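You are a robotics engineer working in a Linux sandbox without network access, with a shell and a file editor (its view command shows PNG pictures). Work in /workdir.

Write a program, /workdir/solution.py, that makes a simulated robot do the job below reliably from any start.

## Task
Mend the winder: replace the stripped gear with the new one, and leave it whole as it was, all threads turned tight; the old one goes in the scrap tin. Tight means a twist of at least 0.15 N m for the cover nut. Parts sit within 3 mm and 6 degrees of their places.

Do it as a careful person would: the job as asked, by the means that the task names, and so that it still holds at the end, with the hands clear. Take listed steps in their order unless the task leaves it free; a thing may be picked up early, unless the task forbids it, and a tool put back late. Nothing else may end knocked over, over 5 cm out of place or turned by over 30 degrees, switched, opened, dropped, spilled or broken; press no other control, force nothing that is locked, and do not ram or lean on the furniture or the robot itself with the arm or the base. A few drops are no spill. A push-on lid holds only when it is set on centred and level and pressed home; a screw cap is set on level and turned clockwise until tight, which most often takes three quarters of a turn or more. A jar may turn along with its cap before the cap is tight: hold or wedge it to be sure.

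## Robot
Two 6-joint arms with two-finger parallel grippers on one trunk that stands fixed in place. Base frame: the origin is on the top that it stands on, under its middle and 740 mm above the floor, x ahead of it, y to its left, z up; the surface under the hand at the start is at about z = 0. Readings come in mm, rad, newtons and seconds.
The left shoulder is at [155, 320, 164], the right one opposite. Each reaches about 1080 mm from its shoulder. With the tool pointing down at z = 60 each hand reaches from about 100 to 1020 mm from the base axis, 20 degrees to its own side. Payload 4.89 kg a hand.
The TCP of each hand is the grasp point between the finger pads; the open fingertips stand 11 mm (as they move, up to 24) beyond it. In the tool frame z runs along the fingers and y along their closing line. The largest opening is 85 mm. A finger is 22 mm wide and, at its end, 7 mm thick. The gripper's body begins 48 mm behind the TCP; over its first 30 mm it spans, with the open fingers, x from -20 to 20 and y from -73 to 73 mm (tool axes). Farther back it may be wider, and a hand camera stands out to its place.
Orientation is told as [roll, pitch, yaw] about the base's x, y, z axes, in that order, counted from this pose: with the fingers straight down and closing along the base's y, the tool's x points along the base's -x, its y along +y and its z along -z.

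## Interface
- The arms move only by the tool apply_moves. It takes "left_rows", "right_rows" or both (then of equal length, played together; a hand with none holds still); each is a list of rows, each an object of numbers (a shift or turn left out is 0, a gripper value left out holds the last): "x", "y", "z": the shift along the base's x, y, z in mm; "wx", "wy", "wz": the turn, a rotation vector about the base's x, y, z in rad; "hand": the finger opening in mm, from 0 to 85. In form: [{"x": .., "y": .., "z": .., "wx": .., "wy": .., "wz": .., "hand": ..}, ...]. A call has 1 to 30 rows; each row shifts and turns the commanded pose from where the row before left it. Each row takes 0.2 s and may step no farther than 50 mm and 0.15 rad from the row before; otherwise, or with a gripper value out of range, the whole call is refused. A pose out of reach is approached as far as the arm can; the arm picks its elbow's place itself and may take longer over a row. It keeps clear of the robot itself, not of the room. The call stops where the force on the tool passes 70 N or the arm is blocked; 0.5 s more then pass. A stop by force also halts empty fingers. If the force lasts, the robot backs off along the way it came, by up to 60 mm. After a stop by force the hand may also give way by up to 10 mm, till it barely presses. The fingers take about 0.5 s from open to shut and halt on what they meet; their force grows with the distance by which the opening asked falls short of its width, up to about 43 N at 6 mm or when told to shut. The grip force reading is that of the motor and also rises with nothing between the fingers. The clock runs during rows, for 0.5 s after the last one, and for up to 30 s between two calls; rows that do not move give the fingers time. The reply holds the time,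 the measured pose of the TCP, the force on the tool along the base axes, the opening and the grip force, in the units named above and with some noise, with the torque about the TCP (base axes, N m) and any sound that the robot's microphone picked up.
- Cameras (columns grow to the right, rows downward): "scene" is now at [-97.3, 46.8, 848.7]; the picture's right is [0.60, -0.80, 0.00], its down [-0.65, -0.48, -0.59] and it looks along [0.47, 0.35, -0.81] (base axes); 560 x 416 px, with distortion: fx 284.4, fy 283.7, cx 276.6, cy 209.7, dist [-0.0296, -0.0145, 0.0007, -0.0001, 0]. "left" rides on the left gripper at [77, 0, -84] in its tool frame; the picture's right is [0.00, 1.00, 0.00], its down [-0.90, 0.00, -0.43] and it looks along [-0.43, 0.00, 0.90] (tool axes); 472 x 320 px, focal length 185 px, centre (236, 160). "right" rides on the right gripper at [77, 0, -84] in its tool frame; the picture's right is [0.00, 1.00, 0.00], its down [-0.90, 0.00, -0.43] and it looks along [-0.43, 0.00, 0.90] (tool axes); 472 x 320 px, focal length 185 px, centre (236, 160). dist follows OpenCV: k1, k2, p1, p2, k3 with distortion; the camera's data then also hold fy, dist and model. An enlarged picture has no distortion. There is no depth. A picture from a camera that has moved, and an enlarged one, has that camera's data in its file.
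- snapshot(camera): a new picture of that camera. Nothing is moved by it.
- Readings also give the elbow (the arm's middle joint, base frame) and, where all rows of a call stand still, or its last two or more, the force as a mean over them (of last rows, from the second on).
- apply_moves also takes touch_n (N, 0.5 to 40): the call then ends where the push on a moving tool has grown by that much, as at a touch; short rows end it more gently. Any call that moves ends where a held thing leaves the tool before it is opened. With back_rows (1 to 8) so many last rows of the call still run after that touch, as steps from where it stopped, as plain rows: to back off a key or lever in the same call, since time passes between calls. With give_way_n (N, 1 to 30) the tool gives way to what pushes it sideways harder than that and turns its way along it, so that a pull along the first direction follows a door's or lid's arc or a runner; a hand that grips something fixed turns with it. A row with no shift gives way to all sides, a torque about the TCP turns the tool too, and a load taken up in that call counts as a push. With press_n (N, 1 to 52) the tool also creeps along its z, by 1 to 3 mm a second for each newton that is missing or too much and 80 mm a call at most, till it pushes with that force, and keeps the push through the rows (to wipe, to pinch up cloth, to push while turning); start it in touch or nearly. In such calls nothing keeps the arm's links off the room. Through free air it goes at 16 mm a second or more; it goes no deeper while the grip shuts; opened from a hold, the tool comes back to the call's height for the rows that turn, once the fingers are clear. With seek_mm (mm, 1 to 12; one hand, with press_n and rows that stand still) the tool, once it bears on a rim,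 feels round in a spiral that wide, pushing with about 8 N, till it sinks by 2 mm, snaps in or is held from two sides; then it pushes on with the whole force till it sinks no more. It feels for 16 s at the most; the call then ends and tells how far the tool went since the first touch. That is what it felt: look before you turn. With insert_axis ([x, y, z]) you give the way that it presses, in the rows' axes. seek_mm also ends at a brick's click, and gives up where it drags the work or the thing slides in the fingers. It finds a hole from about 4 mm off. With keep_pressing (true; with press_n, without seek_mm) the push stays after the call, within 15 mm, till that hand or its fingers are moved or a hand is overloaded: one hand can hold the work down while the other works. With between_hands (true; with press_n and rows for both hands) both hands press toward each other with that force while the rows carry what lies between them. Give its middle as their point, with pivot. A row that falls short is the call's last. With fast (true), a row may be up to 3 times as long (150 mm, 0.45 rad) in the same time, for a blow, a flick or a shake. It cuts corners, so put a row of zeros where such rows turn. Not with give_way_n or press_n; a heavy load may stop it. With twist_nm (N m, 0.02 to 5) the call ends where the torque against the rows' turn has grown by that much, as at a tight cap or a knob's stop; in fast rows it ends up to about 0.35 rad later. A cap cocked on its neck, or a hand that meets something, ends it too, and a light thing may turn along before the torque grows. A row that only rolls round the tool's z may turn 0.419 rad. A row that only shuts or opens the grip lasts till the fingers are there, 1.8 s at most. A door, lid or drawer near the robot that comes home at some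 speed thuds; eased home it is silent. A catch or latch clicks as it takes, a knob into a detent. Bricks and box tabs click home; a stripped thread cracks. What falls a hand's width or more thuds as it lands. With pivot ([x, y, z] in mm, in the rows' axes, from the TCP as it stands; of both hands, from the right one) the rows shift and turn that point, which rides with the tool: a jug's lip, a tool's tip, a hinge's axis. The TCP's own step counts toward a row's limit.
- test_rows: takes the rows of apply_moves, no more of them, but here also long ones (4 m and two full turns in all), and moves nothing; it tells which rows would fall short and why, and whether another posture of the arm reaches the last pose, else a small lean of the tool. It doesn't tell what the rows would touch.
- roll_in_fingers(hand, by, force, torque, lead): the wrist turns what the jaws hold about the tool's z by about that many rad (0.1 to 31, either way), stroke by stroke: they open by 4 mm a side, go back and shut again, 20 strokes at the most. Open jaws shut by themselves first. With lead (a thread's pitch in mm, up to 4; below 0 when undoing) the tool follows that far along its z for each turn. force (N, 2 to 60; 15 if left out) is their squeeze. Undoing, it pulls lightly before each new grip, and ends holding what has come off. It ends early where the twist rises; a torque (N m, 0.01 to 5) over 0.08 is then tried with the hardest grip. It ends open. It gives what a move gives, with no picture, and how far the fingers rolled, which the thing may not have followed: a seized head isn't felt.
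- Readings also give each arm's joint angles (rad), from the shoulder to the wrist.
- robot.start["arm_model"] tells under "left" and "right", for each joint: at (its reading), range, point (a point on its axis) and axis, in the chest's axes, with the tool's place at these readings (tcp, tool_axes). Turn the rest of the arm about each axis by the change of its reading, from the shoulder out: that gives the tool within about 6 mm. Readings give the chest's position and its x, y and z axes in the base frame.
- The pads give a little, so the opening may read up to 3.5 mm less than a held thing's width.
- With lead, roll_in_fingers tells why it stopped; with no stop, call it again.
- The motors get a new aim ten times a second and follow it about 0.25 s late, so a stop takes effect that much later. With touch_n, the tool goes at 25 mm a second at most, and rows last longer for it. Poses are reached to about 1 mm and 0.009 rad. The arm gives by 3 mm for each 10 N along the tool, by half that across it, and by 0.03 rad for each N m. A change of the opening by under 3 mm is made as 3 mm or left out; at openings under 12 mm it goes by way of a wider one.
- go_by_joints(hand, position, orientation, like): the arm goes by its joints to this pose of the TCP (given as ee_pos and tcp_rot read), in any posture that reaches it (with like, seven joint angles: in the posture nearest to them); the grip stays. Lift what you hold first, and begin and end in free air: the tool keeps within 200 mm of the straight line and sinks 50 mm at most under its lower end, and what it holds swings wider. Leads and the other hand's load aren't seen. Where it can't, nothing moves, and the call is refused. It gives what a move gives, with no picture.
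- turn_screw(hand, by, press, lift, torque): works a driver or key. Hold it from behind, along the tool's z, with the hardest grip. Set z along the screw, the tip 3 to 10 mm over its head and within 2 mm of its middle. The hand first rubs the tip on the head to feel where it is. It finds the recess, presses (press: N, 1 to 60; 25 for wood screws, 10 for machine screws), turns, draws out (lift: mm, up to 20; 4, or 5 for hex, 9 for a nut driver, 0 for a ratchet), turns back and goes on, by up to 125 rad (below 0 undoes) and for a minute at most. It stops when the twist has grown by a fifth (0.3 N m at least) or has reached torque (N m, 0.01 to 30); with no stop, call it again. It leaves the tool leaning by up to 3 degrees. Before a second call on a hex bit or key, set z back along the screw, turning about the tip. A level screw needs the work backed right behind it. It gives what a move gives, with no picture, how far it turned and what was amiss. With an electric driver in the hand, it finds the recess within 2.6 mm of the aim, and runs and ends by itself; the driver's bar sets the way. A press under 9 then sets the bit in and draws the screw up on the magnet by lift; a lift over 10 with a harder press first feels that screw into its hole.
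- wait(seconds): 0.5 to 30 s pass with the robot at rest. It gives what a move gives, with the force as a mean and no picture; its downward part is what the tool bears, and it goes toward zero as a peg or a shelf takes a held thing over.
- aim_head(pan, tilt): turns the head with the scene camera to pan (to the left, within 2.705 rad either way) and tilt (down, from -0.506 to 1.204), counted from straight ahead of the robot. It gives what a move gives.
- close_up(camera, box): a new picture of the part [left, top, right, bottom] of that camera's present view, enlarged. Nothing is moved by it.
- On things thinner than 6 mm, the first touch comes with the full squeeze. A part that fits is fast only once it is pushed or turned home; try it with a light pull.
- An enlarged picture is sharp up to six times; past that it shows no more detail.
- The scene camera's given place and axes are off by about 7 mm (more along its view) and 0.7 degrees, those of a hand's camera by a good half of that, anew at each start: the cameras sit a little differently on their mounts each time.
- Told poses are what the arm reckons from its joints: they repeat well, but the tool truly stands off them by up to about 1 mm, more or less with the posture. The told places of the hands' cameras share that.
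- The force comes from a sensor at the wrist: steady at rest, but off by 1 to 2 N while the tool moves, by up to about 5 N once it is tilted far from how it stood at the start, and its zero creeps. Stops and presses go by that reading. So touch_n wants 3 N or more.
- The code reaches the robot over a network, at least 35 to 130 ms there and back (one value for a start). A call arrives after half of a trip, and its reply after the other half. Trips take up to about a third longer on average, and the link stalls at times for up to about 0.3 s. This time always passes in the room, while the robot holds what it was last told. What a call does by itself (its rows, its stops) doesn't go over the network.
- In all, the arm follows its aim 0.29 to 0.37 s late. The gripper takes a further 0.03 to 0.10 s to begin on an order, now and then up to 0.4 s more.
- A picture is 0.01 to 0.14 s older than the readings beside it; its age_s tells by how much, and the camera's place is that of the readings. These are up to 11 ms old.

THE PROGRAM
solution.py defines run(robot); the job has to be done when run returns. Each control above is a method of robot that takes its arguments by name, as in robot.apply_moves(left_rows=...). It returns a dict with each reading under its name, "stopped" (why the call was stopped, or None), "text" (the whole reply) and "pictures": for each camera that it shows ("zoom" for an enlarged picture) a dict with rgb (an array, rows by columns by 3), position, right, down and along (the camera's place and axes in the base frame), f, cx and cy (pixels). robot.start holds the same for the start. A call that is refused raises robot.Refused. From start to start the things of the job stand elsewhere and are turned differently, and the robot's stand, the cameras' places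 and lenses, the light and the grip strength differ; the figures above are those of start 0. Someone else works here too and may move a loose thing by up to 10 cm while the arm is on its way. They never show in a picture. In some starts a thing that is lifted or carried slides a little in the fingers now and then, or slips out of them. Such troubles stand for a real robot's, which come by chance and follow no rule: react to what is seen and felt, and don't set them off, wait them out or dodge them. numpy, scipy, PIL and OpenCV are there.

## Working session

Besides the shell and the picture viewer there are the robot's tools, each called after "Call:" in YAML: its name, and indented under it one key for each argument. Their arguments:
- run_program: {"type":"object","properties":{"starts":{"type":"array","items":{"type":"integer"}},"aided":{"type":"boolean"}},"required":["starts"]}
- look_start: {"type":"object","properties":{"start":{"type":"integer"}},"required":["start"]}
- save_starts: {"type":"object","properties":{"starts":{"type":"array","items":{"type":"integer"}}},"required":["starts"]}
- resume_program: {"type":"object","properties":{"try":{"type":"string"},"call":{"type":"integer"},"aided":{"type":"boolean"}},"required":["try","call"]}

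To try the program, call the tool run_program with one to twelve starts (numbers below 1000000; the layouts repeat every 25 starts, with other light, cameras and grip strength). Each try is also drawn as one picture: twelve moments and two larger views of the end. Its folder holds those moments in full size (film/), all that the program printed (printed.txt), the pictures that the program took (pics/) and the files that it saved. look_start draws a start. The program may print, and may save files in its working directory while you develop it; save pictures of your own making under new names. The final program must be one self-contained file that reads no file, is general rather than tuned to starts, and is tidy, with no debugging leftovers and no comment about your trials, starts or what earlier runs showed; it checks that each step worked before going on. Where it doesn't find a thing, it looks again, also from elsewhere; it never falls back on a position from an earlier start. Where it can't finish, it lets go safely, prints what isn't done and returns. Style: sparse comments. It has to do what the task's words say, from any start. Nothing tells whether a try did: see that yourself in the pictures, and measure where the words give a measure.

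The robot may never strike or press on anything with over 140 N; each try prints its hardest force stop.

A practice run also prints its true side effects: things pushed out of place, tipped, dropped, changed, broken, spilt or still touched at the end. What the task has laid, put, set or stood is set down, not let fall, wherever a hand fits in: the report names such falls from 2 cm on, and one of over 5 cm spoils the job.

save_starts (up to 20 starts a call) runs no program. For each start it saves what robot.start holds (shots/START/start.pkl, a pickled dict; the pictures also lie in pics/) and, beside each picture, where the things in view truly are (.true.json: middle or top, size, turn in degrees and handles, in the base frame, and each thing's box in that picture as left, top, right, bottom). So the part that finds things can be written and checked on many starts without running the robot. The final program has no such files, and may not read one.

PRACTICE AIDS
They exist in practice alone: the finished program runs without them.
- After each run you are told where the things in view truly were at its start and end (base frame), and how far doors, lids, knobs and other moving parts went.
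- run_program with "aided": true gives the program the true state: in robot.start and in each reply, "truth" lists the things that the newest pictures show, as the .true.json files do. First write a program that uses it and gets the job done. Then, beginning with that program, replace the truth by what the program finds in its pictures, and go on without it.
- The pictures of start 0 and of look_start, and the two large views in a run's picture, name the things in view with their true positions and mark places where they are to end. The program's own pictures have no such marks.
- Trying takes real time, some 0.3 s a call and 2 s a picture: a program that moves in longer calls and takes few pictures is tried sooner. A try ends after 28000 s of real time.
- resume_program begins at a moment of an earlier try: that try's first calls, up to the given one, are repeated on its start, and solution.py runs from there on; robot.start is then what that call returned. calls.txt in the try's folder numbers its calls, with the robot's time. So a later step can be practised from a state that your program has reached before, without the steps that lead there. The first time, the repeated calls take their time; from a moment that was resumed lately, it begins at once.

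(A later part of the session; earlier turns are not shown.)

Call:
run_program:
  starts: [100,101,102,103,104,105,106,119,120,121,122,123]

```text
start 100: the program ran to its end; ended at 542 s after 344 calls; force stops 0; side effects: none; picture: runs/024_start100/film.png
truly, at the start (base frame, mm): crank wheel middle [310.0, 170.0, 46.0], turned -90.0 degrees; gear middle [363.0, 36.0, 11.0], turned 36.0 degrees; gear cover middle [310.0, 268.0, 55.0], turned -90.0 degrees; cover nut middle [256.0, 250.0, 58.0], turned -90.0 degrees; cover nut middle [364.0, 250.0, 58.0], turned -90.0 degrees; winding core middle [310.0, 290.0, 91.0], turned -90.0 degrees; stripped gear middle [310.0, 250.0, 31.0], turned -90.0 degrees; scrap tin top [346.0, 542.0, 4.0], turned -62.0 degrees; leaflet middle [632.0, 275.0, 133.0], turned -92.0 degrees; ball winder middle [310.0, 235.0, 55.0], turned -90.0 degrees; scrap tin middle [346.0, 542.0, 12.0], turned -62.0 degrees; practice yarn middle [690.0, 600.0, 44.0], turned -76.0 degrees
truly, at the end (base frame, mm): crank wheel middle [309.0, 170.0, 46.0], turned -90.0 degrees; gear middle [309.0, 250.0, 31.0], turned 21.0 degrees; gear cover middle [309.0, 268.0, 54.0], turned -90.0 degrees; cover nut middle [255.0, 250.0, 58.0], turned 27.0 degrees; cover nut middle [363.0, 250.0, 58.0], turned 45.0 degrees; winding core middle [309.0, 290.0, 91.0], turned -90.0 degrees; stripped gear middle [344.0, 542.0, 15.0], turned -45.0 degrees; scrap tin top [346.0, 542.0, 4.0], turned -62.0 degrees; ball winder middle [309.0, 235.0, 55.0], turned -90.0 degrees; leaflet middle [632.0, 275.0, 133.0], turned -92.0 degrees; scrap tin middle [346.0, 542.0, 12.0], turned -62.0 degrees; spares box middle [690.0, -320.0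, 60.0], turned -93.0 degrees
The winder is mended.

start 101: the program ran to its end; ended at 534 s after 350 calls; force stops 0; side effects: none; picture: runs/024_start101/film.png
truly, at the start (base frame, mm): crank wheel middle [310.0, 120.0, 46.0], turned -90.0 degrees; spindle pinion middle [310.0, 240.0, 43.0], turned -90.0 degrees; gear middle [452.0, 129.0, 11.0], turned -147.0 degrees; gear cover middle [310.0, 217.0, 55.0], turned -90.0 degrees; cover nut middle [256.0, 200.0, 58.0], turned -90.0 degrees; cover nut middle [364.0, 200.0, 58.0], turned -90.0 degrees; winding core middle [310.0, 240.0, 91.0], turned -90.0 degrees; stripped gear middle [310.0, 200.0, 31.0], turned -90.0 degrees; scrap tin top [316.0, 507.0, 4.0], turned -118.0 degrees; ball winder middle [310.0, 185.0, 55.0], turned -90.0 degrees; leaflet middle [639.0, 132.0, 133.0], turned -88.0 degrees; scrap tin middle [316.0, 507.0, 12.0], turned -118.0 degrees; practice yarn middle [690.0, 550.0, 44.0], turned -76.0 degrees
truly, at the end (base frame, mm): crank wheel middle [310.0, 120.0, 46.0], turned -90.0 degrees; gear middle [309.0, 200.0, 31.0], turned 167.0 degrees; gear cover middle [310.0, 217.0, 54.0], turned -90.0 degrees; cover nut middle [256.0, 200.0, 58.0], turned 13.0 degrees; cover nut middle [364.0, 200.0, 58.0], turned 49.0 degrees; winding core middle [310.0, 240.0, 91.0], turned -90.0 degrees; stripped gear middle [314.0, 506.0, 15.0], turned -45.0 degrees; scrap tin top [316.0, 507.0, 4.0], turned -118.0 degrees; ball winder middle [310.0, 185.0, 55.0], turned -90.0 degrees; scrap tin middle [316.0, 507.0, 12.0], turned -118.0 degrees; spares box middle [690.0, -370.0, 60.0], turned -93.0 degrees; leaflet middle [639.0, 132.0, 133.0], turned -88.0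 degrees
The winder is mended.

start 102: the program ran to its end; ended at 579 s after 414 calls; force stops 0; side effects: none; picture: runs/024_start102/film.png
truly, at the start (base frame, mm): crank wheel middle [260.0, 170.0, 46.0], turned -90.0 degrees; gear middle [387.0, 176.0, 11.0], turned -85.0 degrees; gear cover middle [260.0, 267.0, 55.0], turned -90.0 degrees; cover nut middle [206.0, 250.0, 58.0], turned -90.0 degrees; cover nut middle [314.0, 250.0, 58.0], turned -90.0 degrees; winding core middle [260.0, 290.0, 91.0], turned -90.0 degrees; stripped gear middle [260.0, 250.0, 31.0], turned -90.0 degrees; scrap tin top [355.0, 493.0, 4.0], turned -121.0 degrees; leaflet middle [553.0, 263.0, 133.0], turned -88.0 degrees; ball winder middle [260.0, 235.0, 55.0], turned -90.0 degrees; scrap tin middle [355.0, 493.0, 12.0], turned -121.0 degrees; practice yarn middle [640.0, 600.0, 44.0], turned -76.0 degrees
truly, at the end (base frame, mm): crank wheel middle [260.0, 170.0, 46.0], turned -90.0 degrees; gear middle [260.0, 250.0, 31.0], turned -129.0 degrees; gear cover middle [260.0, 267.0, 54.0], turned -90.0 degrees; cover nut middle [206.0, 250.0, 58.0], turned -80.0 degrees; cover nut middle [314.0, 250.0, 58.0], turned -11.0 degrees; winding core middle [260.0, 290.0, 91.0], turned -90.0 degrees; stripped gear middle [355.0, 493.0, 15.0], turned -45.0 degrees; scrap tin top [355.0, 493.0, 4.0], turned -121.0 degrees; ball winder middle [260.0, 235.0, 55.0], turned -90.0 degrees; leaflet middle [553.0, 263.0, 133.0], turned -88.0 degrees; spares box middle [640.0, -320.0, 60.0], turned -93.0 degrees; scrap tin middle [355.0, 493.0, 12.0], turned -121.0 degrees
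The winder is mended.

start 103: the program ran to its end; ended at 566 s after 344 calls; force stops 0; side effects: none; picture: runs/024_start103/film.png
truly, at the start (base frame, mm): crank wheel middle [310.0, 120.0, 46.0], turned -90.0 degrees; spindle pinion middle [310.0, 240.0, 43.0], turned -90.0 degrees; gear middle [172.0, 91.0, 11.0], turned 41.0 degrees; gear cover middle [310.0, 217.0, 55.0], turned -90.0 degrees; cover nut middle [256.0, 200.0, 58.0], turned -90.0 degrees; cover nut middle [364.0, 200.0, 58.0], turned -90.0 degrees; winding core middle [310.0, 240.0, 91.0], turned -90.0 degrees; stripped gear middle [310.0, 200.0, 31.0], turned -90.0 degrees; scrap tin top [411.0, 450.0, 4.0], turned -61.0 degrees; leaflet middle [626.0, 176.0, 133.0], turned -89.0 degrees; ball winder middle [310.0, 185.0, 55.0], turned -90.0 degrees; scrap tin middle [411.0, 450.0, 12.0], turned -61.0 degrees; spares box middle [690.0, 740.0, 60.0], turned -86.0 degrees; practice yarn middle [690.0, 550.0, 44.0], turned -76.0 degrees
truly, at the end (base frame, mm): crank wheel middle [310.0, 120.0, 46.0], turned -90.0 degrees; gear middle [310.0, 200.0, 31.0], turned 26.0 degrees; gear cover middle [311.0, 218.0, 54.0], turned -90.0 degrees; cover nut middle [256.0, 200.0, 58.0], turned 73.0 degrees; cover nut middle [364.0, 200.0, 58.0], turned 53.0 degrees; winding core middle [310.0, 240.0, 91.0], turned -89.0 degrees; stripped gear middle [411.0, 452.0, 15.0], turned -45.0 degrees; scrap tin top [411.0, 450.0, 4.0], turned -61.0 degrees; ball winder middle [310.0, 185.0, 55.0], turned -90.0 degrees; scrap tin middle [411.0, 450.0, 12.0], turned -61.0 degrees; leaflet middle [626.0, 176.0, 133.0], turned -89.0 degrees; spares box middle [690.0, -370.0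, 60.0], turned -93.0 degrees
The winder is mended.

start 104: the program ran to its end; ended at 593 s after 373 calls; force stops 0; side effects: none; picture: runs/024_start104/film.png
truly, at the start (base frame, mm): crank wheel middle [310.0, 120.0, 46.0], turned -90.0 degrees; spindle pinion middle [310.0, 240.0, 43.0], turned -90.0 degrees; gear middle [149.0, 106.0, 11.0], turned -179.0 degrees; gear cover middle [310.0, 217.0, 55.0], turned -90.0 degrees; cover nut middle [256.0, 200.0, 58.0], turned -90.0 degrees; cover nut middle [364.0, 200.0, 58.0], turned -90.0 degrees; winding core middle [310.0, 240.0, 91.0], turned -90.0 degrees; stripped gear middle [310.0, 200.0, 31.0], turned -90.0 degrees; scrap tin top [228.0, 450.0, 4.0], turned -91.0 degrees; ball winder middle [310.0, 185.0, 55.0], turned -90.0 degrees; leaflet middle [628.0, 140.0, 133.0], turned -84.0 degrees; spares box middle [690.0, 740.0, 60.0], turned -86.0 degrees; practice yarn middle [690.0, 550.0, 44.0], turned -76.0 degrees
truly, at the end (base frame, mm): crank wheel middle [310.0, 121.0, 46.0], turned -90.0 degrees; gear middle [310.0, 201.0, 31.0], turned -178.0 degrees; gear cover middle [310.0, 219.0, 54.0], turned -90.0 degrees; cover nut middle [256.0, 201.0, 58.0], turned 65.0 degrees; cover nut middle [364.0, 201.0, 58.0], turned 19.0 degrees; winding core middle [310.0, 241.0, 91.0], turned -90.0 degrees; stripped gear middle [233.0, 451.0, 15.0], turned 0.0 degrees; scrap tin top [228.0, 450.0, 4.0], turned -91.0 degrees; ball winder middle [310.0, 186.0, 55.0], turned -90.0 degrees; scrap tin middle [228.0, 450.0, 12.0], turned -91.0 degrees; leaflet middle [628.0, 140.0, 133.0], turned -84.0 degrees; spares box middle [690.0, -370.0, 60.0], turned -93.0 degrees
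The winder is mended.

start 105: the program ran to its end; ended at 543 s after 347 calls; force stops 0; side effects: none; picture: runs/024_start105/film.png
truly, at the start (base frame, mm): crank wheel middle [310.0, 70.0, 46.0], turned -90.0 degrees; spindle pinion middle [310.0, 190.0, 43.0], turned -90.0 degrees; gear middle [181.0, -79.0, 11.0], turned 135.0 degrees; gear cover middle [310.0, 167.0, 55.0], turned -90.0 degrees; cover nut middle [256.0, 150.0, 58.0], turned -90.0 degrees; cover nut middle [364.0, 150.0, 58.0], turned -90.0 degrees; winding core middle [310.0, 190.0, 91.0], turned -90.0 degrees; stripped gear middle [310.0, 150.0, 31.0], turned -90.0 degrees; scrap tin top [365.0, 361.0, 4.0], turned -83.0 degrees; scrap tin middle [365.0, 361.0, 12.0], turned -83.0 degrees; ball winder middle [310.0, 135.0, 55.0], turned -90.0 degrees; practice yarn middle [690.0, 500.0, 44.0], turned -76.0 degrees; leaflet middle [634.0, 183.0, 133.0], turned -88.0 degrees; spares box middle [690.0, 690.0, 60.0], turned -86.0 degrees
truly, at the end (base frame, mm): crank wheel middle [310.0, 70.0, 46.0], turned -90.0 degrees; gear middle [309.0, 150.0, 31.0], turned 122.0 degrees; gear cover middle [310.0, 167.0, 55.0], turned -90.0 degrees; cover nut middle [256.0, 150.0, 58.0], turned 13.0 degrees; cover nut middle [364.0, 150.0, 58.0], turned 75.0 degrees; winding core middle [310.0, 190.0, 91.0], turned -90.0 degrees; stripped gear middle [364.0, 360.0, 15.0], turned -45.0 degrees; scrap tin top [365.0, 361.0, 4.0], turned -83.0 degrees; ball winder middle [310.0, 135.0, 55.0], turned -90.0 degrees; scrap tin middle [365.0, 361.0, 12.0], turned -83.0 degrees; leaflet middle [634.0, 183.0, 133.0], turned -88.0 degrees; spares box middle [690.0, -420.0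, 60.0], turned -93.0 degrees
The winder is mended.

start 106: the program ran to its end; ended at 565 s after 363 calls; force stops 0; side effects: none; picture: runs/024_start106/film.png
truly, at the start (base frame, mm): crank wheel middle [310.0, 120.0, 46.0], turned -90.0 degrees; gear middle [117.0, 106.0, 11.0], turned 65.0 degrees; gear cover middle [310.0, 217.0, 55.0], turned -90.0 degrees; cover nut middle [256.0, 200.0, 58.0], turned -90.0 degrees; cover nut middle [364.0, 200.0, 58.0], turned -90.0 degrees; winding core middle [310.0, 240.0, 91.0], turned -90.0 degrees; stripped gear middle [310.0, 200.0, 31.0], turned -90.0 degrees; scrap tin top [255.0, 501.0, 4.0], turned -85.0 degrees; practice yarn middle [690.0, 550.0, 44.0], turned -76.0 degrees; spares box middle [690.0, 740.0, 60.0], turned -86.0 degrees; leaflet middle [606.0, 177.0, 133.0], turned -82.0 degrees; ball winder middle [310.0, 185.0, 55.0], turned -90.0 degrees; scrap tin middle [255.0, 501.0, 12.0], turned -85.0 degrees
truly, at the end (base frame, mm): crank wheel middle [309.0, 120.0, 46.0], turned -90.0 degrees; gear middle [309.0, 200.0, 31.0], turned 64.0 degrees; gear cover middle [309.0, 217.0, 54.0], turned -90.0 degrees; cover nut middle [255.0, 200.0, 58.0], turned 56.0 degrees; cover nut middle [363.0, 200.0, 58.0], turned 1.0 degrees; winding core middle [309.0, 239.0, 91.0], turned -90.0 degrees; stripped gear middle [254.0, 498.0, 15.0], turned 2.0 degrees; scrap tin top [255.0, 501.0, 4.0], turned -85.0 degrees; ball winder middle [309.0, 185.0, 55.0], turned -90.0 degrees; leaflet middle [606.0, 177.0, 133.0], turned -82.0 degrees; scrap tin middle [255.0, 501.0, 12.0], turned -85.0 degrees; spares box middle [690.0, -370.0, 60.0], turned -93.0 degrees
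The winder is mended.

start 119: the program ran to its end; ended at 563 s after 357 calls; force stops 0; side effects: none; picture: runs/024_start119/film.png
truly, at the start (base frame, mm): crank wheel middle [310.0, 120.0, 46.0], turned -90.0 degrees; gear middle [116.0, -29.0, 11.0], turned -169.0 degrees; gear cover middle [310.0, 217.0, 55.0], turned -90.0 degrees; cover nut middle [256.0, 200.0, 58.0], turned -90.0 degrees; cover nut middle [364.0, 200.0, 58.0], turned -90.0 degrees; winding core middle [310.0, 240.0, 91.0], turned -90.0 degrees; stripped gear middle [310.0, 200.0, 31.0], turned -90.0 degrees; scrap tin top [242.0, 415.0, 4.0], turned -93.0 degrees; practice yarn middle [690.0, 550.0, 44.0], turned -76.0 degrees; spares box middle [690.0, 740.0, 60.0], turned -86.0 degrees; ball winder middle [310.0, 185.0, 55.0], turned -90.0 degrees; leaflet middle [575.0, 253.0, 133.0], turned -100.0 degrees
truly, at the end (base frame, mm): crank wheel middle [309.0, 121.0, 46.0], turned -90.0 degrees; gear middle [309.0, 201.0, 31.0], turned -168.0 degrees; gear cover middle [309.0, 219.0, 54.0], turned -90.0 degrees; cover nut middle [255.0, 200.0, 58.0], turned 18.0 degrees; cover nut middle [363.0, 201.0, 58.0], turned -8.0 degrees; winding core middle [309.0, 241.0, 91.0], turned -90.0 degrees; stripped gear middle [243.0, 415.0, 15.0], turned 0.0 degrees; scrap tin top [242.0, 415.0, 4.0], turned -93.0 degrees; ball winder middle [309.0, 186.0, 55.0], turned -90.0 degrees; leaflet middle [575.0, 253.0, 133.0], turned -100.0 degrees; scrap tin middle [242.0, 415.0, 12.0], turned -93.0 degrees; spares box middle [690.0, -370.0, 60.0], turned -93.0 degrees
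The winder is mended.

start 120: the program ran to its end; ended at 529 s after 350 calls; force stops 0; side effects: none; picture: runs/024_start120/film.png
truly, at the start (base frame, mm): crank wheel middle [310.0, 120.0, 46.0], turned -90.0 degrees; gear middle [253.0, -64.0, 11.0], turned 119.0 degrees; gear cover middle [310.0, 217.0, 55.0], turned -90.0 degrees; cover nut middle [256.0, 200.0, 58.0], turned -90.0 degrees; cover nut middle [364.0, 200.0, 58.0], turned -90.0 degrees; winding core middle [310.0, 240.0, 91.0], turned -90.0 degrees; stripped gear middle [310.0, 200.0, 31.0], turned -90.0 degrees; scrap tin top [400.0, 496.0, 4.0], turned -75.0 degrees; spares box middle [690.0, 740.0, 60.0], turned -86.0 degrees; scrap tin middle [400.0, 496.0, 12.0], turned -75.0 degrees; leaflet middle [630.0, 223.0, 133.0], turned -98.0 degrees; practice yarn middle [690.0, 550.0, 44.0], turned -76.0 degrees; ball winder middle [310.0, 185.0, 55.0], turned -90.0 degrees
truly, at the end (base frame, mm): crank wheel middle [310.0, 120.0, 46.0], turned -90.0 degrees; gear middle [309.0, 200.0, 31.0], turned 103.0 degrees; gear cover middle [309.0, 218.0, 54.0], turned -90.0 degrees; cover nut middle [255.0, 200.0, 58.0], turned 71.0 degrees; cover nut middle [363.0, 200.0, 58.0], turned 53.0 degrees; winding core middle [310.0, 240.0, 91.0], turned -90.0 degrees; stripped gear middle [399.0, 497.0, 15.0], turned -45.0 degrees; scrap tin top [400.0, 496.0, 4.0], turned -75.0 degrees; ball winder middle [309.0, 185.0, 55.0], turned -90.0 degrees; leaflet middle [630.0, 223.0, 133.0], turned -98.0 degrees; spares box middle [690.0, -370.0, 60.0], turned -93.0 degrees; scrap tin middle [400.0, 496.0, 12.0], turned -75.0 degrees
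The winder is mended.

start 121: the program ran to its end; ended at 605 s after 392 calls; force stops 0; side effects: none; picture: runs/024_start121/film.png
truly, at the start (base frame, mm): crank wheel middle [310.0, 70.0, 46.0], turned -90.0 degrees; spindle pinion middle [310.0, 190.0, 43.0], turned -90.0 degrees; gear middle [105.0, 27.0, 11.0], turned 99.0 degrees; gear cover middle [310.0, 168.0, 55.0], turned -90.0 degrees; cover nut middle [256.0, 150.0, 58.0], turned -90.0 degrees; cover nut middle [364.0, 150.0, 58.0], turned -90.0 degrees; winding core middle [310.0, 190.0, 91.0], turned -90.0 degrees; stripped gear middle [310.0, 150.0, 31.0], turned -90.0 degrees; scrap tin top [292.0, 409.0, 4.0], turned -113.0 degrees; leaflet middle [576.0, 190.0, 133.0], turned -76.0 degrees; ball winder middle [310.0, 135.0, 55.0], turned -90.0 degrees; practice yarn middle [690.0, 500.0, 44.0], turned -76.0 degrees; scrap tin middle [292.0, 409.0, 12.0], turned -113.0 degrees; spares box middle [690.0, 690.0, 60.0], turned -86.0 degrees
truly, at the end (base frame, mm): crank wheel middle [310.0, 70.0, 46.0], turned -90.0 degrees; gear middle [311.0, 150.0, 31.0], turned 98.0 degrees; gear cover middle [311.0, 166.0, 54.0], turned -91.0 degrees; cover nut middle [257.0, 150.0, 58.0], turned 48.0 degrees; cover nut middle [365.0, 149.0, 58.0], turned 38.0 degrees; winding core middle [311.0, 189.0, 91.0], turned -91.0 degrees; stripped gear middle [294.0, 408.0, 15.0], turned 0.0 degrees; scrap tin top [292.0, 409.0, 4.0], turned -113.0 degrees; ball winder middle [311.0, 135.0, 55.0], turned -90.0 degrees; leaflet middle [576.0, 190.0, 133.0], turned -76.0 degrees; scrap tin middle [292.0, 409.0, 12.0], turned -113.0 degrees; spares box middle [690.0, -420.0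, 60.0], turned -93.0 degrees
The winder is mended.

start 122: the program ran to its end; ended at 536 s after 353 calls; force stops 0; side effects: none; picture: runs/024_start122/film.png
truly, at the start (base frame, mm): crank wheel middle [310.0, 120.0, 46.0], turned -90.0 degrees; spindle pinion middle [310.0, 240.0, 43.0], turned -90.0 degrees; gear middle [457.0, 154.0, 11.0], turned -12.0 degrees; gear cover middle [310.0, 218.0, 55.0], turned -90.0 degrees; cover nut middle [256.0, 200.0, 58.0], turned -90.0 degrees; cover nut middle [364.0, 200.0, 58.0], turned -90.0 degrees; winding core middle [310.0, 240.0, 91.0], turned -90.0 degrees; stripped gear middle [310.0, 200.0, 31.0], turned -90.0 degrees; scrap tin top [274.0, 458.0, 4.0], turned -86.0 degrees; leaflet middle [627.0, 81.0, 133.0], turned -93.0 degrees; scrap tin middle [274.0, 458.0, 12.0], turned -86.0 degrees; ball winder middle [310.0, 185.0, 55.0], turned -90.0 degrees; practice yarn middle [690.0, 550.0, 44.0], turned -76.0 degrees
truly, at the end (base frame, mm): crank wheel middle [310.0, 120.0, 46.0], turned -90.0 degrees; gear middle [310.0, 200.0, 31.0], turned -72.0 degrees; gear cover middle [311.0, 218.0, 54.0], turned -90.0 degrees; cover nut middle [256.0, 200.0, 58.0], turned 17.0 degrees; cover nut middle [364.0, 200.0, 58.0], turned 60.0 degrees; winding core middle [310.0, 240.0, 91.0], turned -90.0 degrees; stripped gear middle [278.0, 457.0, 15.0], turned 0.0 degrees; scrap tin top [274.0, 458.0, 4.0], turned -86.0 degrees; ball winder middle [310.0, 185.0, 55.0], turned -90.0 degrees; scrap tin middle [274.0, 458.0, 12.0], turned -86.0 degrees; spares box middle [690.0, -370.0, 60.0], turned -93.0 degrees; leaflet middle [627.0, 81.0, 133.0], turned -93.0 degrees
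The winder is mended.

start 123: the program ran to its end; ended at 550 s after 350 calls; force stops 0; side effects: none; picture: runs/024_start123/film.png
truly, at the start (base frame, mm): crank wheel middle [310.0, 170.0, 46.0], turned -90.0 degrees; gear middle [176.0, 161.0, 11.0], turned -150.0 degrees; gear cover middle [310.0, 267.0, 55.0], turned -90.0 degrees; cover nut middle [256.0, 250.0, 58.0], turned -90.0 degrees; cover nut middle [364.0, 250.0, 58.0], turned -90.0 degrees; winding core middle [310.0, 290.0, 91.0], turned -90.0 degrees; stripped gear middle [310.0, 250.0, 31.0], turned -90.0 degrees; scrap tin top [388.0, 562.0, 4.0], turned -79.0 degrees; leaflet middle [628.0, 195.0, 133.0], turned -96.0 degrees; scrap tin middle [388.0, 562.0, 12.0], turned -79.0 degrees; ball winder middle [310.0, 235.0, 55.0], turned -90.0 degrees
truly, at the end (base frame, mm): crank wheel middle [310.0, 170.0, 46.0], turned -90.0 degrees; gear middle [310.0, 250.0, 31.0], turned -164.0 degrees; gear cover middle [311.0, 268.0, 54.0], turned -90.0 degrees; cover nut middle [256.0, 250.0, 58.0], turned 18.0 degrees; cover nut middle [364.0, 250.0, 58.0], turned 73.0 degrees; winding core middle [310.0, 291.0, 91.0], turned -90.0 degrees; stripped gear middle [390.0, 561.0, 15.0], turned -45.0 degrees; scrap tin top [388.0, 562.0, 4.0], turned -79.0 degrees; ball winder middle [310.0, 236.0, 55.0], turned -90.0 degrees; leaflet middle [628.0, 195.0, 133.0], turned -96.0 degrees; spares box middle [690.0, -320.0, 60.0], turned -93.0 degrees; scrap tin middle [388.0, 562.0, 12.0], turned -79.0 degrees
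The winder is mended.
```

```bash
cd /workdir/runs; ls 024_start102 024_start102/film; tail -n 25 024_start102/calls.txt | cut -c1-220; cat 024_start102/printed.txt
```

```text
024_start102:
calls.txt
film
film.png
pics
printed.txt
solution.py

024_start102/film:
00_0s.png
01_26s.png
02_50s.png
03_77s.png
04_113s.png
05_142s.png
06_192s.png
07_241s.png
08_303s.png
09_376s.png
10_468s.png
11_579s.png
390 555.0 s apply_moves
391 557.0 s apply_moves
392 558.1 s apply_moves
393 559.2 s apply_moves
394 560.3 s apply_moves
395 561.4 s apply_moves
396 562.5 s apply_moves
397 563.5 s apply_moves
398 565.0 s apply_moves
399 565.1 s close_up
400 565.2 s close_up
401 565.3 s test_rows
402 570.0 s apply_moves
403 570.1 s snapshot
404 570.2 s close_up
405 570.2 s snapshot
406 570.3 s close_up
407 570.4 s snapshot
408 570.5 s close_up
409 570.6 s snapshot
410 570.6 s close_up
411 571.8 s apply_moves
412 572.7 s apply_moves
413 577.4 s apply_moves
414 578.9 s apply_moves
The winder is mended.
```

View /workdir/runs/024_start102/film.png

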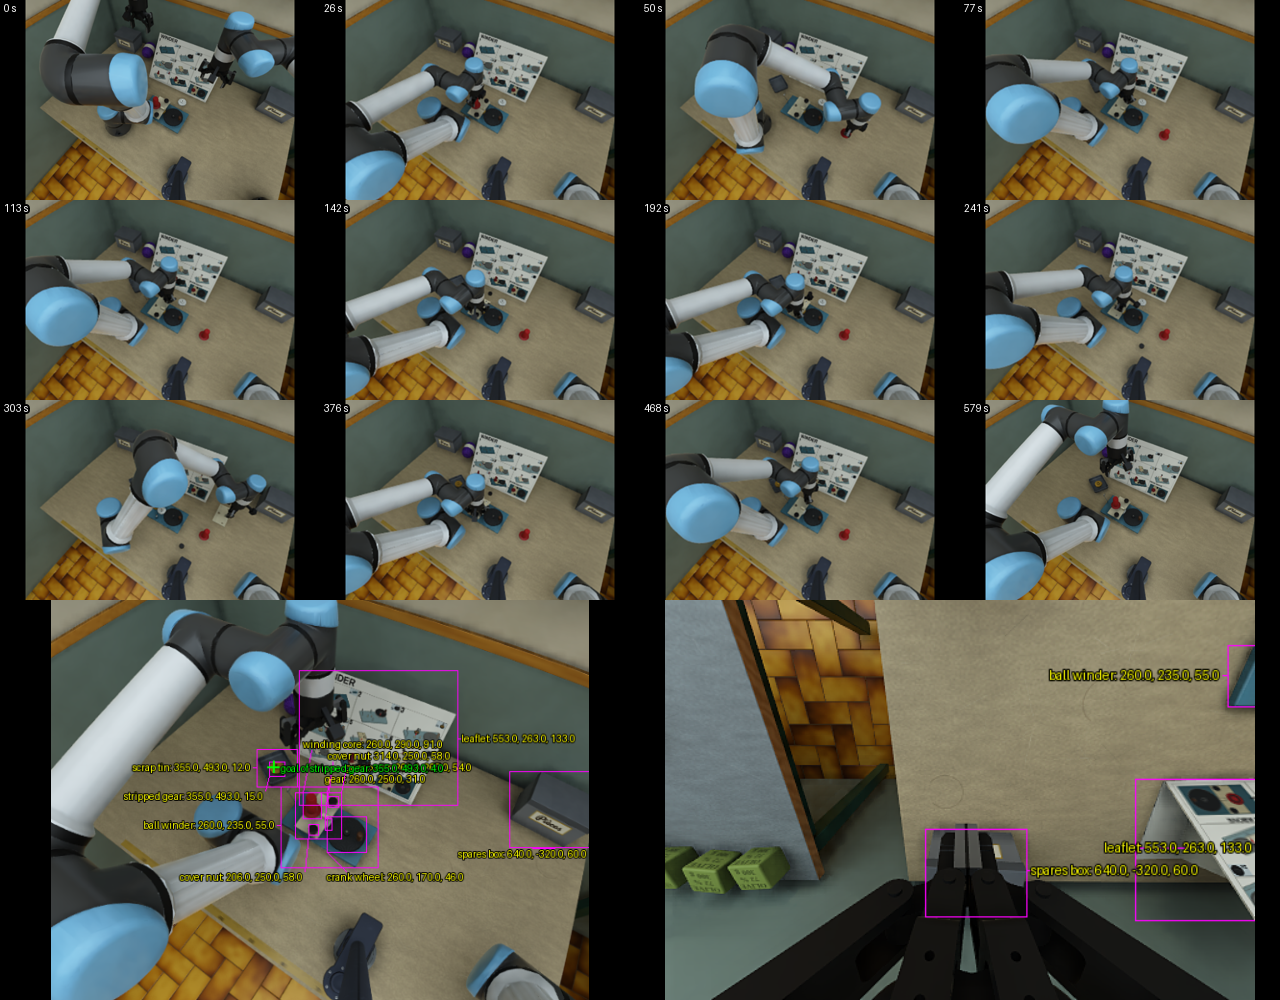

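Call:
run_program:
  starts: [1007,2008,3009,4010,5011,6012,7013,8014,9015,10016,11017,12018]

```text
start 1007: the program ran to its end; ended at 651 s after 449 calls; force stops 0; side effects: none; picture: runs/025_start1007/film.png
truly, at the start (base frame, mm): crank wheel middle [260.0, 170.0, 46.0], turned -90.0 degrees; gear middle [402.0, 89.0, 11.0], turned -173.0 degrees; gear cover middle [260.0, 268.0, 55.0], turned -90.0 degrees; cover nut middle [206.0, 250.0, 58.0], turned -90.0 degrees; cover nut middle [314.0, 250.0, 58.0], turned -90.0 degrees; winding core middle [260.0, 290.0, 91.0], turned -90.0 degrees; stripped gear middle [260.0, 250.0, 31.0], turned -90.0 degrees; scrap tin top [304.0, 471.0, 4.0], turned -108.0 degrees; practice yarn middle [640.0, 600.0, 44.0], turned -76.0 degrees; spares box middle [640.0, 790.0, 60.0], turned -86.0 degrees; scrap tin middle [304.0, 471.0, 12.0], turned -108.0 degrees; leaflet middle [590.0, 236.0, 133.0], turned -85.0 degrees
truly, at the end (base frame, mm): crank wheel middle [260.0, 169.0, 46.0], turned -90.0 degrees; gear middle [259.0, 249.0, 31.0], turned 142.0 degrees; gear cover middle [260.0, 266.0, 54.0], turned -90.0 degrees; cover nut middle [205.0, 249.0, 58.0], turned -40.0 degrees; cover nut middle [313.0, 249.0, 58.0], turned 40.0 degrees; winding core middle [259.0, 289.0, 91.0], turned -90.0 degrees; stripped gear middle [303.0, 469.0, 15.0], turned -45.0 degrees; scrap tin top [304.0, 471.0, 4.0], turned -108.0 degrees; ball winder middle [259.0, 234.0, 55.0], turned -90.0 degrees; scrap tin middle [304.0, 471.0, 12.0], turned -108.0 degrees; spares box middle [640.0, -320.0, 60.0], turned -93.0 degrees; leaflet middle [590.0, 236.0, 133.0], turned -85.0 degrees
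The winder is mended.

start 2008: the program ran to its end; ended at 686 s after 474 calls; force stops 1, the hardest at 70 N; side effects: none; picture: runs/025_start2008/film.png
truly, at the start (base frame, mm): crank wheel middle [310.0, 170.0, 46.0], turned -90.0 degrees; gear middle [277.0, 18.0, 11.0], turned -109.0 degrees; gear cover middle [310.0, 267.0, 55.0], turned -90.0 degrees; cover nut middle [256.0, 250.0, 58.0], turned -90.0 degrees; cover nut middle [364.0, 250.0, 58.0], turned -90.0 degrees; winding core middle [310.0, 290.0, 91.0], turned -90.0 degrees; stripped gear middle [310.0, 250.0, 31.0], turned -90.0 degrees; scrap tin top [274.0, 520.0, 4.0], turned -80.0 degrees; leaflet middle [575.0, 261.0, 133.0], turned -70.0 degrees; ball winder middle [310.0, 235.0, 55.0], turned -90.0 degrees; scrap tin middle [274.0, 520.0, 12.0], turned -80.0 degrees; practice yarn middle [690.0, 600.0, 44.0], turned -76.0 degrees
truly, at the end (base frame, mm): crank wheel middle [309.0, 169.0, 46.0], turned -90.0 degrees; gear middle [309.0, 249.0, 31.0], turned -112.0 degrees; gear cover middle [308.0, 266.0, 54.0], turned -90.0 degrees; cover nut middle [255.0, 249.0, 58.0], turned -4.0 degrees; cover nut middle [363.0, 249.0, 58.0], turned 56.0 degrees; winding core middle [309.0, 289.0, 91.0], turned -90.0 degrees; stripped gear middle [274.0, 519.0, 15.0], turned 0.0 degrees; scrap tin top [274.0, 520.0, 4.0], turned -80.0 degrees; ball winder middle [309.0, 234.0, 55.0], turned -90.0 degrees; leaflet middle [575.0, 261.0, 133.0], turned -70.0 degrees; scrap tin middle [274.0, 520.0, 12.0], turned -80.0 degrees; spares box middle [690.0, -320.0, 60.0], turned -93.0 degrees
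Setback: the nut did not go onto its place.
The winder is mended.

start 3009: the program ran to its end; ended at 610 s after 430 calls; force stops 0; side effects: none; picture: runs/025_start3009/film.png
truly, at the start (base frame, mm): crank wheel middle [260.0, 170.0, 46.0], turned -90.0 degrees; spindle pinion middle [260.0, 290.0, 43.0], turned -90.0 degrees; gear middle [153.0, -7.0, 11.0], turned 17.0 degrees; gear cover middle [260.0, 267.0, 55.0], turned -90.0 degrees; cover nut middle [206.0, 250.0, 58.0], turned -90.0 degrees; cover nut middle [314.0, 250.0, 58.0], turned -90.0 degrees; winding core middle [260.0, 290.0, 91.0], turned -90.0 degrees; scrap tin top [346.0, 498.0, 4.0], turned -52.0 degrees; scrap tin middle [346.0, 498.0, 12.0], turned -52.0 degrees; leaflet middle [550.0, 265.0, 133.0], turned -89.0 degrees; practice yarn middle [640.0, 600.0, 44.0], turned -76.0 degrees; spares box middle [640.0, 790.0, 60.0], turned -86.0 degrees; spares box middle [640.0, -320.0, 60.0], turned -93.0 degrees
truly, at the end (base frame, mm): crank wheel middle [259.0, 170.0, 46.0], turned -90.0 degrees; gear middle [259.0, 250.0, 31.0], turned 1.0 degrees; gear cover middle [260.0, 267.0, 55.0], turned -90.0 degrees; cover nut middle [205.0, 249.0, 58.0], turned -59.0 degrees; cover nut middle [313.0, 250.0, 58.0], turned -176.0 degrees; winding core middle [259.0, 289.0, 91.0], turned -90.0 degrees; stripped gear middle [345.0, 498.0, 15.0], turned -45.0 degrees; scrap tin top [346.0, 498.0, 4.0], turned -52.0 degrees; ball winder middle [259.0, 235.0, 55.0], turned -90.0 degrees; leaflet middle [550.0, 265.0, 133.0], turned -89.0 degrees; spares box middle [640.0, -320.0, 60.0], turned -93.0 degrees; scrap tin middle [346.0, 498.0, 12.0], turned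 -52.0 degrees
The winder is mended.

start 4010: the program ran to its end; ended at 672 s after 482 calls; force stops 0; side effects: none; picture: runs/025_start4010/film.png
truly, at the start (base frame, mm): crank wheel middle [260.0, 170.0, 46.0], turned -90.0 degrees; spindle pinion middle [260.0, 290.0, 43.0], turned -90.0 degrees; gear middle [411.0, 150.0, 11.0], turned -135.0 degrees; gear cover middle [260.0, 267.0, 55.0], turned -90.0 degrees; cover nut middle [206.0, 250.0, 58.0], turned -90.0 degrees; cover nut middle [314.0, 250.0, 58.0], turned -90.0 degrees; winding core middle [260.0, 290.0, 91.0], turned -90.0 degrees; stripped gear middle [260.0, 250.0, 31.0], turned -90.0 degrees; scrap tin top [340.0, 473.0, 4.0], turned -50.0 degrees; practice yarn middle [640.0, 600.0, 44.0], turned -76.0 degrees; scrap tin middle [340.0, 473.0, 12.0], turned -50.0 degrees; spares box middle [640.0, 790.0, 60.0], turned -86.0 degrees; ball winder middle [260.0, 235.0, 55.0], turned -90.0 degrees; leaflet middle [589.0, 292.0, 133.0], turned -92.0 degrees
truly, at the end (base frame, mm): crank wheel middle [259.0, 171.0, 46.0], turned -90.0 degrees; gear middle [259.0, 251.0, 31.0], turned -179.0 degrees; gear cover middle [259.0, 269.0, 54.0], turned -90.0 degrees; cover nut middle [205.0, 251.0, 58.0], turned -61.0 degrees; cover nut middle [313.0, 251.0, 58.0], turned 1.0 degrees; winding core middle [259.0, 291.0, 91.0], turned -90.0 degrees; stripped gear middle [340.0, 473.0, 15.0], turned -45.0 degrees; scrap tin top [340.0, 473.0, 4.0], turned -50.0 degrees; ball winder middle [259.0, 236.0, 55.0], turned -90.0 degrees; scrap tin middle [340.0, 473.0, 12.0], turned -50.0 degrees; spares box middle [640.0, -320.0, 60.0], turned -93.0 degrees; leaflet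 middle [589.0, 292.0, 133.0], turned -92.0 degrees
The winder is mended.

start 5011: the program ran to its end; ended at 555 s after 376 calls; force stops 0; side effects: none; picture: runs/025_start5011/film.png
truly, at the start (base frame, mm): crank wheel middle [310.0, 170.0, 46.0], turned -90.0 degrees; spindle pinion middle [310.0, 290.0, 43.0], turned -90.0 degrees; gear middle [319.0, 34.0, 11.0], turned 54.0 degrees; gear cover middle [310.0, 268.0, 55.0], turned -90.0 degrees; cover nut middle [256.0, 250.0, 58.0], turned -90.0 degrees; cover nut middle [364.0, 250.0, 58.0], turned -90.0 degrees; winding core middle [310.0, 290.0, 91.0], turned -90.0 degrees; stripped gear middle [310.0, 250.0, 31.0], turned -90.0 degrees; scrap tin top [389.0, 516.0, 4.0], turned -88.0 degrees; scrap tin middle [389.0, 516.0, 12.0], turned -88.0 degrees; leaflet middle [585.0, 103.0, 133.0], turned -74.0 degrees; ball winder middle [310.0, 235.0, 55.0], turned -90.0 degrees; practice yarn middle [690.0, 600.0, 44.0], turned -76.0 degrees
truly, at the end (base frame, mm): crank wheel middle [310.0, 170.0, 46.0], turned -90.0 degrees; gear middle [310.0, 250.0, 31.0], turned 40.0 degrees; gear cover middle [310.0, 268.0, 54.0], turned -90.0 degrees; cover nut middle [256.0, 250.0, 58.0], turned 25.0 degrees; cover nut middle [364.0, 250.0, 58.0], turned 30.0 degrees; winding core middle [309.0, 290.0, 91.0], turned -90.0 degrees; stripped gear middle [387.0, 516.0, 15.0], turned -45.0 degrees; scrap tin top [389.0, 516.0, 4.0], turned -88.0 degrees; ball winder middle [310.0, 236.0, 55.0], turned -90.0 degrees; scrap tin middle [389.0, 516.0, 12.0], turned -88.0 degrees; leaflet middle [585.0, 103.0, 133.0], turned -74.0 degrees; spares box middle [690.0, -320.0, 60.0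], turned -93.0 degrees
The winder is mended.

start 6012: the program ran to its end; ended at 642 s after 462 calls; force stops 0; side effects: none; picture: runs/025_start6012/film.png
truly, at the start (base frame, mm): crank wheel middle [260.0, 170.0, 46.0], turned -90.0 degrees; gear middle [359.0, 36.0, 11.0], turned -49.0 degrees; gear cover middle [260.0, 267.0, 55.0], turned -90.0 degrees; cover nut middle [206.0, 250.0, 58.0], turned -90.0 degrees; cover nut middle [314.0, 250.0, 58.0], turned -90.0 degrees; winding core middle [260.0, 290.0, 91.0], turned -90.0 degrees; stripped gear middle [260.0, 250.0, 31.0], turned -90.0 degrees; scrap tin top [263.0, 483.0, 4.0], turned -98.0 degrees; scrap tin middle [263.0, 483.0, 12.0], turned -98.0 degrees; leaflet middle [564.0, 282.0, 133.0], turned -92.0 degrees; ball winder middle [260.0, 235.0, 55.0], turned -90.0 degrees; practice yarn middle [640.0, 600.0, 44.0], turned -76.0 degrees
truly, at the end (base frame, mm): crank wheel middle [259.0, 170.0, 46.0], turned -90.0 degrees; gear middle [259.0, 250.0, 31.0], turned -80.0 degrees; gear cover middle [259.0, 268.0, 54.0], turned -90.0 degrees; cover nut middle [204.0, 250.0, 58.0], turned -66.0 degrees; cover nut middle [312.0, 250.0, 58.0], turned 37.0 degrees; winding core middle [258.0, 290.0, 91.0], turned -90.0 degrees; stripped gear middle [264.0, 482.0, 15.0], turned 0.0 degrees; scrap tin top [263.0, 483.0, 4.0], turned -98.0 degrees; ball winder middle [258.0, 236.0, 55.0], turned -90.0 degrees; leaflet middle [564.0, 282.0, 133.0], turned -92.0 degrees; scrap tin middle [263.0, 483.0, 12.0], turned -98.0 degrees; spares box middle [640.0, -320.0, 60.0], turned -93.0 degrees
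The winder is mended.

start 7013: the program ran to its end; ended at 543 s after 362 calls; force stops 0; side effects: none; picture: runs/025_start7013/film.png
truly, at the start (base frame, mm): crank wheel middle [310.0, 120.0, 46.0], turned -90.0 degrees; spindle pinion middle [310.0, 240.0, 43.0], turned -90.0 degrees; gear middle [241.0, -91.0, 11.0], turned 15.0 degrees; gear cover middle [310.0, 217.0, 55.0], turned -90.0 degrees; cover nut middle [256.0, 200.0, 58.0], turned -90.0 degrees; cover nut middle [364.0, 200.0, 58.0], turned -90.0 degrees; winding core middle [310.0, 240.0, 91.0], turned -90.0 degrees; stripped gear middle [310.0, 200.0, 31.0], turned -90.0 degrees; scrap tin top [250.0, 402.0, 4.0], turned -98.0 degrees; scrap tin middle [250.0, 402.0, 12.0], turned -98.0 degrees; leaflet middle [580.0, 189.0, 133.0], turned -75.0 degrees; practice yarn middle [690.0, 550.0, 44.0], turned -76.0 degrees; spares box middle [690.0, 740.0, 60.0], turned -86.0 degrees; ball winder middle [310.0, 185.0, 55.0], turned -90.0 degrees
truly, at the end (base frame, mm): crank wheel middle [309.0, 121.0, 46.0], turned -90.0 degrees; gear middle [309.0, 201.0, 31.0], turned 16.0 degrees; gear cover middle [308.0, 219.0, 54.0], turned -90.0 degrees; cover nut middle [255.0, 201.0, 58.0], turned 23.0 degrees; cover nut middle [363.0, 201.0, 58.0], turned 68.0 degrees; winding core middle [309.0, 240.0, 91.0], turned -90.0 degrees; stripped gear middle [249.0, 401.0, 15.0], turned 0.0 degrees; scrap tin top [250.0, 402.0, 4.0], turned -98.0 degrees; ball winder middle [309.0, 186.0, 55.0], turned -90.0 degrees; scrap tin middle [250.0, 402.0, 12.0], turned -98.0 degrees; leaflet middle [580.0, 189.0, 133.0], turned -75.0 degrees; spares box middle [690.0, -370.0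, 60.0], turned -93.0 degrees
The winder is mended.

start 8014: the program ran to its end; ended at 543 s after 373 calls; force stops 0; side effects: none; picture: runs/025_start8014/film.png
truly, at the start (base frame, mm): crank wheel middle [310.0, 120.0, 46.0], turned -90.0 degrees; spindle pinion middle [310.0, 240.0, 43.0], turned -90.0 degrees; gear middle [142.0, 258.0, 11.0], turned 67.0 degrees; gear cover middle [310.0, 217.0, 55.0], turned -90.0 degrees; cover nut middle [256.0, 200.0, 58.0], turned -90.0 degrees; cover nut middle [364.0, 200.0, 58.0], turned -90.0 degrees; winding core middle [310.0, 240.0, 91.0], turned -90.0 degrees; stripped gear middle [310.0, 200.0, 31.0], turned -90.0 degrees; scrap tin top [451.0, 415.0, 4.0], turned -111.0 degrees; leaflet middle [623.0, 73.0, 133.0], turned -93.0 degrees; scrap tin middle [451.0, 415.0, 12.0], turned -111.0 degrees; ball winder middle [310.0, 185.0, 55.0], turned -90.0 degrees; practice yarn middle [690.0, 550.0, 44.0], turned -76.0 degrees; spares box middle [690.0, 740.0, 60.0], turned -86.0 degrees
truly, at the end (base frame, mm): crank wheel middle [309.0, 120.0, 46.0], turned -90.0 degrees; gear middle [309.0, 200.0, 31.0], turned 20.0 degrees; gear cover middle [308.0, 218.0, 54.0], turned -90.0 degrees; cover nut middle [255.0, 201.0, 58.0], turned 54.0 degrees; cover nut middle [363.0, 200.0, 58.0], turned 56.0 degrees; winding core middle [309.0, 241.0, 91.0], turned -90.0 degrees; stripped gear middle [445.0, 415.0, 15.0], turned -46.0 degrees; scrap tin top [451.0, 415.0, 4.0], turned -111.0 degrees; ball winder middle [309.0, 186.0, 55.0], turned -90.0 degrees; scrap tin middle [451.0, 415.0, 12.0], turned -111.0 degrees; spares box middle [690.0, -370.0, 60.0], turned -93.0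 degrees; leaflet middle [623.0, 73.0, 133.0], turned -93.0 degrees
The winder is mended.

start 9015: the program ran to its end; ended at 532 s after 349 calls; force stops 0; side effects: none; picture: runs/025_start9015/film.png
truly, at the start (base frame, mm): crank wheel middle [310.0, 120.0, 46.0], turned -90.0 degrees; spindle pinion middle [310.0, 240.0, 43.0], turned -90.0 degrees; gear middle [429.0, 72.0, 11.0], turned -74.0 degrees; gear cover middle [310.0, 217.0, 55.0], turned -90.0 degrees; cover nut middle [256.0, 200.0, 58.0], turned -90.0 degrees; cover nut middle [364.0, 200.0, 58.0], turned -90.0 degrees; winding core middle [310.0, 240.0, 91.0], turned -90.0 degrees; stripped gear middle [310.0, 200.0, 31.0], turned -90.0 degrees; scrap tin top [293.0, 491.0, 4.0], turned -54.0 degrees; scrap tin middle [293.0, 491.0, 12.0], turned -54.0 degrees; ball winder middle [310.0, 185.0, 55.0], turned -90.0 degrees; leaflet middle [581.0, 263.0, 133.0], turned -90.0 degrees; practice yarn middle [690.0, 550.0, 44.0], turned -76.0 degrees; spares box middle [690.0, 740.0, 60.0], turned -86.0 degrees
truly, at the end (base frame, mm): crank wheel middle [310.0, 120.0, 46.0], turned -90.0 degrees; gear middle [310.0, 199.0, 31.0], turned -100.0 degrees; gear cover middle [310.0, 217.0, 54.0], turned -90.0 degrees; cover nut middle [256.0, 199.0, 58.0], turned -5.0 degrees; cover nut middle [364.0, 199.0, 58.0], turned 60.0 degrees; winding core middle [310.0, 239.0, 91.0], turned -95.0 degrees; stripped gear middle [289.0, 489.0, 15.0], turned 0.0 degrees; scrap tin top [293.0, 491.0, 4.0], turned -54.0 degrees; ball winder middle [310.0, 185.0, 55.0], turned -90.0 degrees; leaflet middle [581.0, 263.0, 133.0], turned -90.0 degrees; scrap tin middle [293.0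, 491.0, 12.0], turned -54.0 degrees; spares box middle [690.0, -370.0, 60.0], turned -93.0 degrees
The winder is mended.

start 10016: the program ran to its end; ended at 558 s after 351 calls; force stops 0; side effects: none; picture: runs/025_start10016/film.png
truly, at the start (base frame, mm): crank wheel middle [310.0, 120.0, 46.0], turned -90.0 degrees; spindle pinion middle [310.0, 240.0, 43.0], turned -90.0 degrees; gear middle [209.0, -7.0, 11.0], turned -34.0 degrees; gear cover middle [310.0, 217.0, 55.0], turned -90.0 degrees; cover nut middle [256.0, 200.0, 58.0], turned -90.0 degrees; cover nut middle [364.0, 200.0, 58.0], turned -90.0 degrees; winding core middle [310.0, 240.0, 91.0], turned -90.0 degrees; stripped gear middle [310.0, 200.0, 31.0], turned -90.0 degrees; scrap tin top [423.0, 439.0, 4.0], turned -60.0 degrees; leaflet middle [611.0, 92.0, 133.0], turned -83.0 degrees; ball winder middle [310.0, 185.0, 55.0], turned -90.0 degrees; scrap tin middle [423.0, 439.0, 12.0], turned -60.0 degrees; practice yarn middle [690.0, 550.0, 44.0], turned -76.0 degrees; spares box middle [690.0, 740.0, 60.0], turned -86.0 degrees
truly, at the end (base frame, mm): crank wheel middle [310.0, 121.0, 46.0], turned -90.0 degrees; gear middle [310.0, 201.0, 31.0], turned -51.0 degrees; gear cover middle [310.0, 219.0, 54.0], turned -90.0 degrees; cover nut middle [256.0, 201.0, 58.0], turned -55.0 degrees; cover nut middle [364.0, 201.0, 58.0], turned 143.0 degrees; winding core middle [310.0, 241.0, 91.0], turned -96.0 degrees; stripped gear middle [424.0, 439.0, 15.0], turned -46.0 degrees; scrap tin top [423.0, 439.0, 4.0], turned -60.0 degrees; ball winder middle [310.0, 186.0, 55.0], turned -90.0 degrees; scrap tin middle [423.0, 439.0, 12.0], turned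 -60.0 degrees; leaflet middle [611.0, 92.0, 133.0], turned -83.0 degrees; spares box middle [690.0, -370.0, 60.0], turned -93.0 degrees
The winder is mended.

start 11017: the program ran to its end; ended at 606 s after 389 calls; force stops 0; side effects: none; picture: runs/025_start11017/film.png
truly, at the start (base frame, mm): crank wheel middle [310.0, 120.0, 46.0], turned -90.0 degrees; spindle pinion middle [310.0, 240.0, 43.0], turned -90.0 degrees; gear middle [439.0, 154.0, 11.0], turned -75.0 degrees; gear cover middle [310.0, 217.0, 55.0], turned -90.0 degrees; cover nut middle [256.0, 200.0, 58.0], turned -90.0 degrees; cover nut middle [364.0, 200.0, 58.0], turned -90.0 degrees; winding core middle [310.0, 240.0, 91.0], turned -90.0 degrees; stripped gear middle [310.0, 200.0, 31.0], turned -90.0 degrees; scrap tin top [381.0, 460.0, 4.0], turned -60.0 degrees; leaflet middle [615.0, 115.0, 133.0], turned -84.0 degrees; scrap tin middle [381.0, 460.0, 12.0], turned -60.0 degrees; practice yarn middle [690.0, 550.0, 44.0], turned -76.0 degrees; spares box middle [690.0, 740.0, 60.0], turned -86.0 degrees
truly, at the end (base frame, mm): crank wheel middle [310.0, 120.0, 46.0], turned -90.0 degrees; gear middle [310.0, 200.0, 31.0], turned -125.0 degrees; gear cover middle [311.0, 217.0, 54.0], turned -90.0 degrees; cover nut middle [256.0, 200.0, 58.0], turned 12.0 degrees; cover nut middle [364.0, 200.0, 58.0], turned 32.0 degrees; winding core middle [310.0, 240.0, 91.0], turned -90.0 degrees; stripped gear middle [383.0, 461.0, 15.0], turned -45.0 degrees; scrap tin top [381.0, 460.0, 4.0], turned -60.0 degrees; ball winder middle [310.0, 185.0, 55.0], turned -90.0 degrees; scrap tin middle [381.0, 460.0, 12.0], turned -60.0 degrees; leaflet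 middle [615.0, 115.0, 133.0], turned -84.0 degrees; spares box middle [690.0, -370.0, 60.0], turned -93.0 degrees
Setback: the cover left the fingers.
The winder is mended.

start 12018: the program ran to its end; ended at 553 s after 365 calls; force stops 0; side effects: none; picture: runs/025_start12018/film.png
truly, at the start (base frame, mm): crank wheel middle [310.0, 120.0, 46.0], turned -90.0 degrees; gear middle [191.0, -56.0, 11.0], turned -155.0 degrees; gear cover middle [310.0, 217.0, 55.0], turned -90.0 degrees; cover nut middle [256.0, 200.0, 58.0], turned -90.0 degrees; cover nut middle [364.0, 200.0, 58.0], turned -90.0 degrees; winding core middle [310.0, 240.0, 91.0], turned -90.0 degrees; stripped gear middle [310.0, 200.0, 31.0], turned -90.0 degrees; scrap tin top [429.0, 433.0, 4.0], turned -65.0 degrees; practice yarn middle [690.0, 550.0, 44.0], turned -76.0 degrees; spares box middle [690.0, 740.0, 60.0], turned -86.0 degrees; scrap tin middle [429.0, 433.0, 12.0], turned -65.0 degrees; ball winder middle [310.0, 185.0, 55.0], turned -90.0 degrees; leaflet middle [666.0, 156.0, 133.0], turned -91.0 degrees
truly, at the end (base frame, mm): crank wheel middle [310.0, 120.0, 46.0], turned -90.0 degrees; gear middle [310.0, 200.0, 31.0], turned -170.0 degrees; gear cover middle [311.0, 217.0, 54.0], turned -90.0 degrees; cover nut middle [256.0, 200.0, 58.0], turned 62.0 degrees; cover nut middle [364.0, 200.0, 58.0], turned 59.0 degrees; winding core middle [310.0, 240.0, 91.0], turned -90.0 degrees; stripped gear middle [427.0, 434.0, 15.0], turned -45.0 degrees; scrap tin top [429.0, 433.0, 4.0], turned -65.0 degrees; ball winder middle [310.0, 185.0, 55.0], turned -90.0 degrees; scrap tin middle [429.0, 433.0, 12.0], turned -65.0 degrees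; spares box middle [690.0, -370.0, 60.0], turned -93.0 degrees; leaflet middle [666.0, 156.0, 133.0], turned -91.0 degrees
The winder is mended.
```

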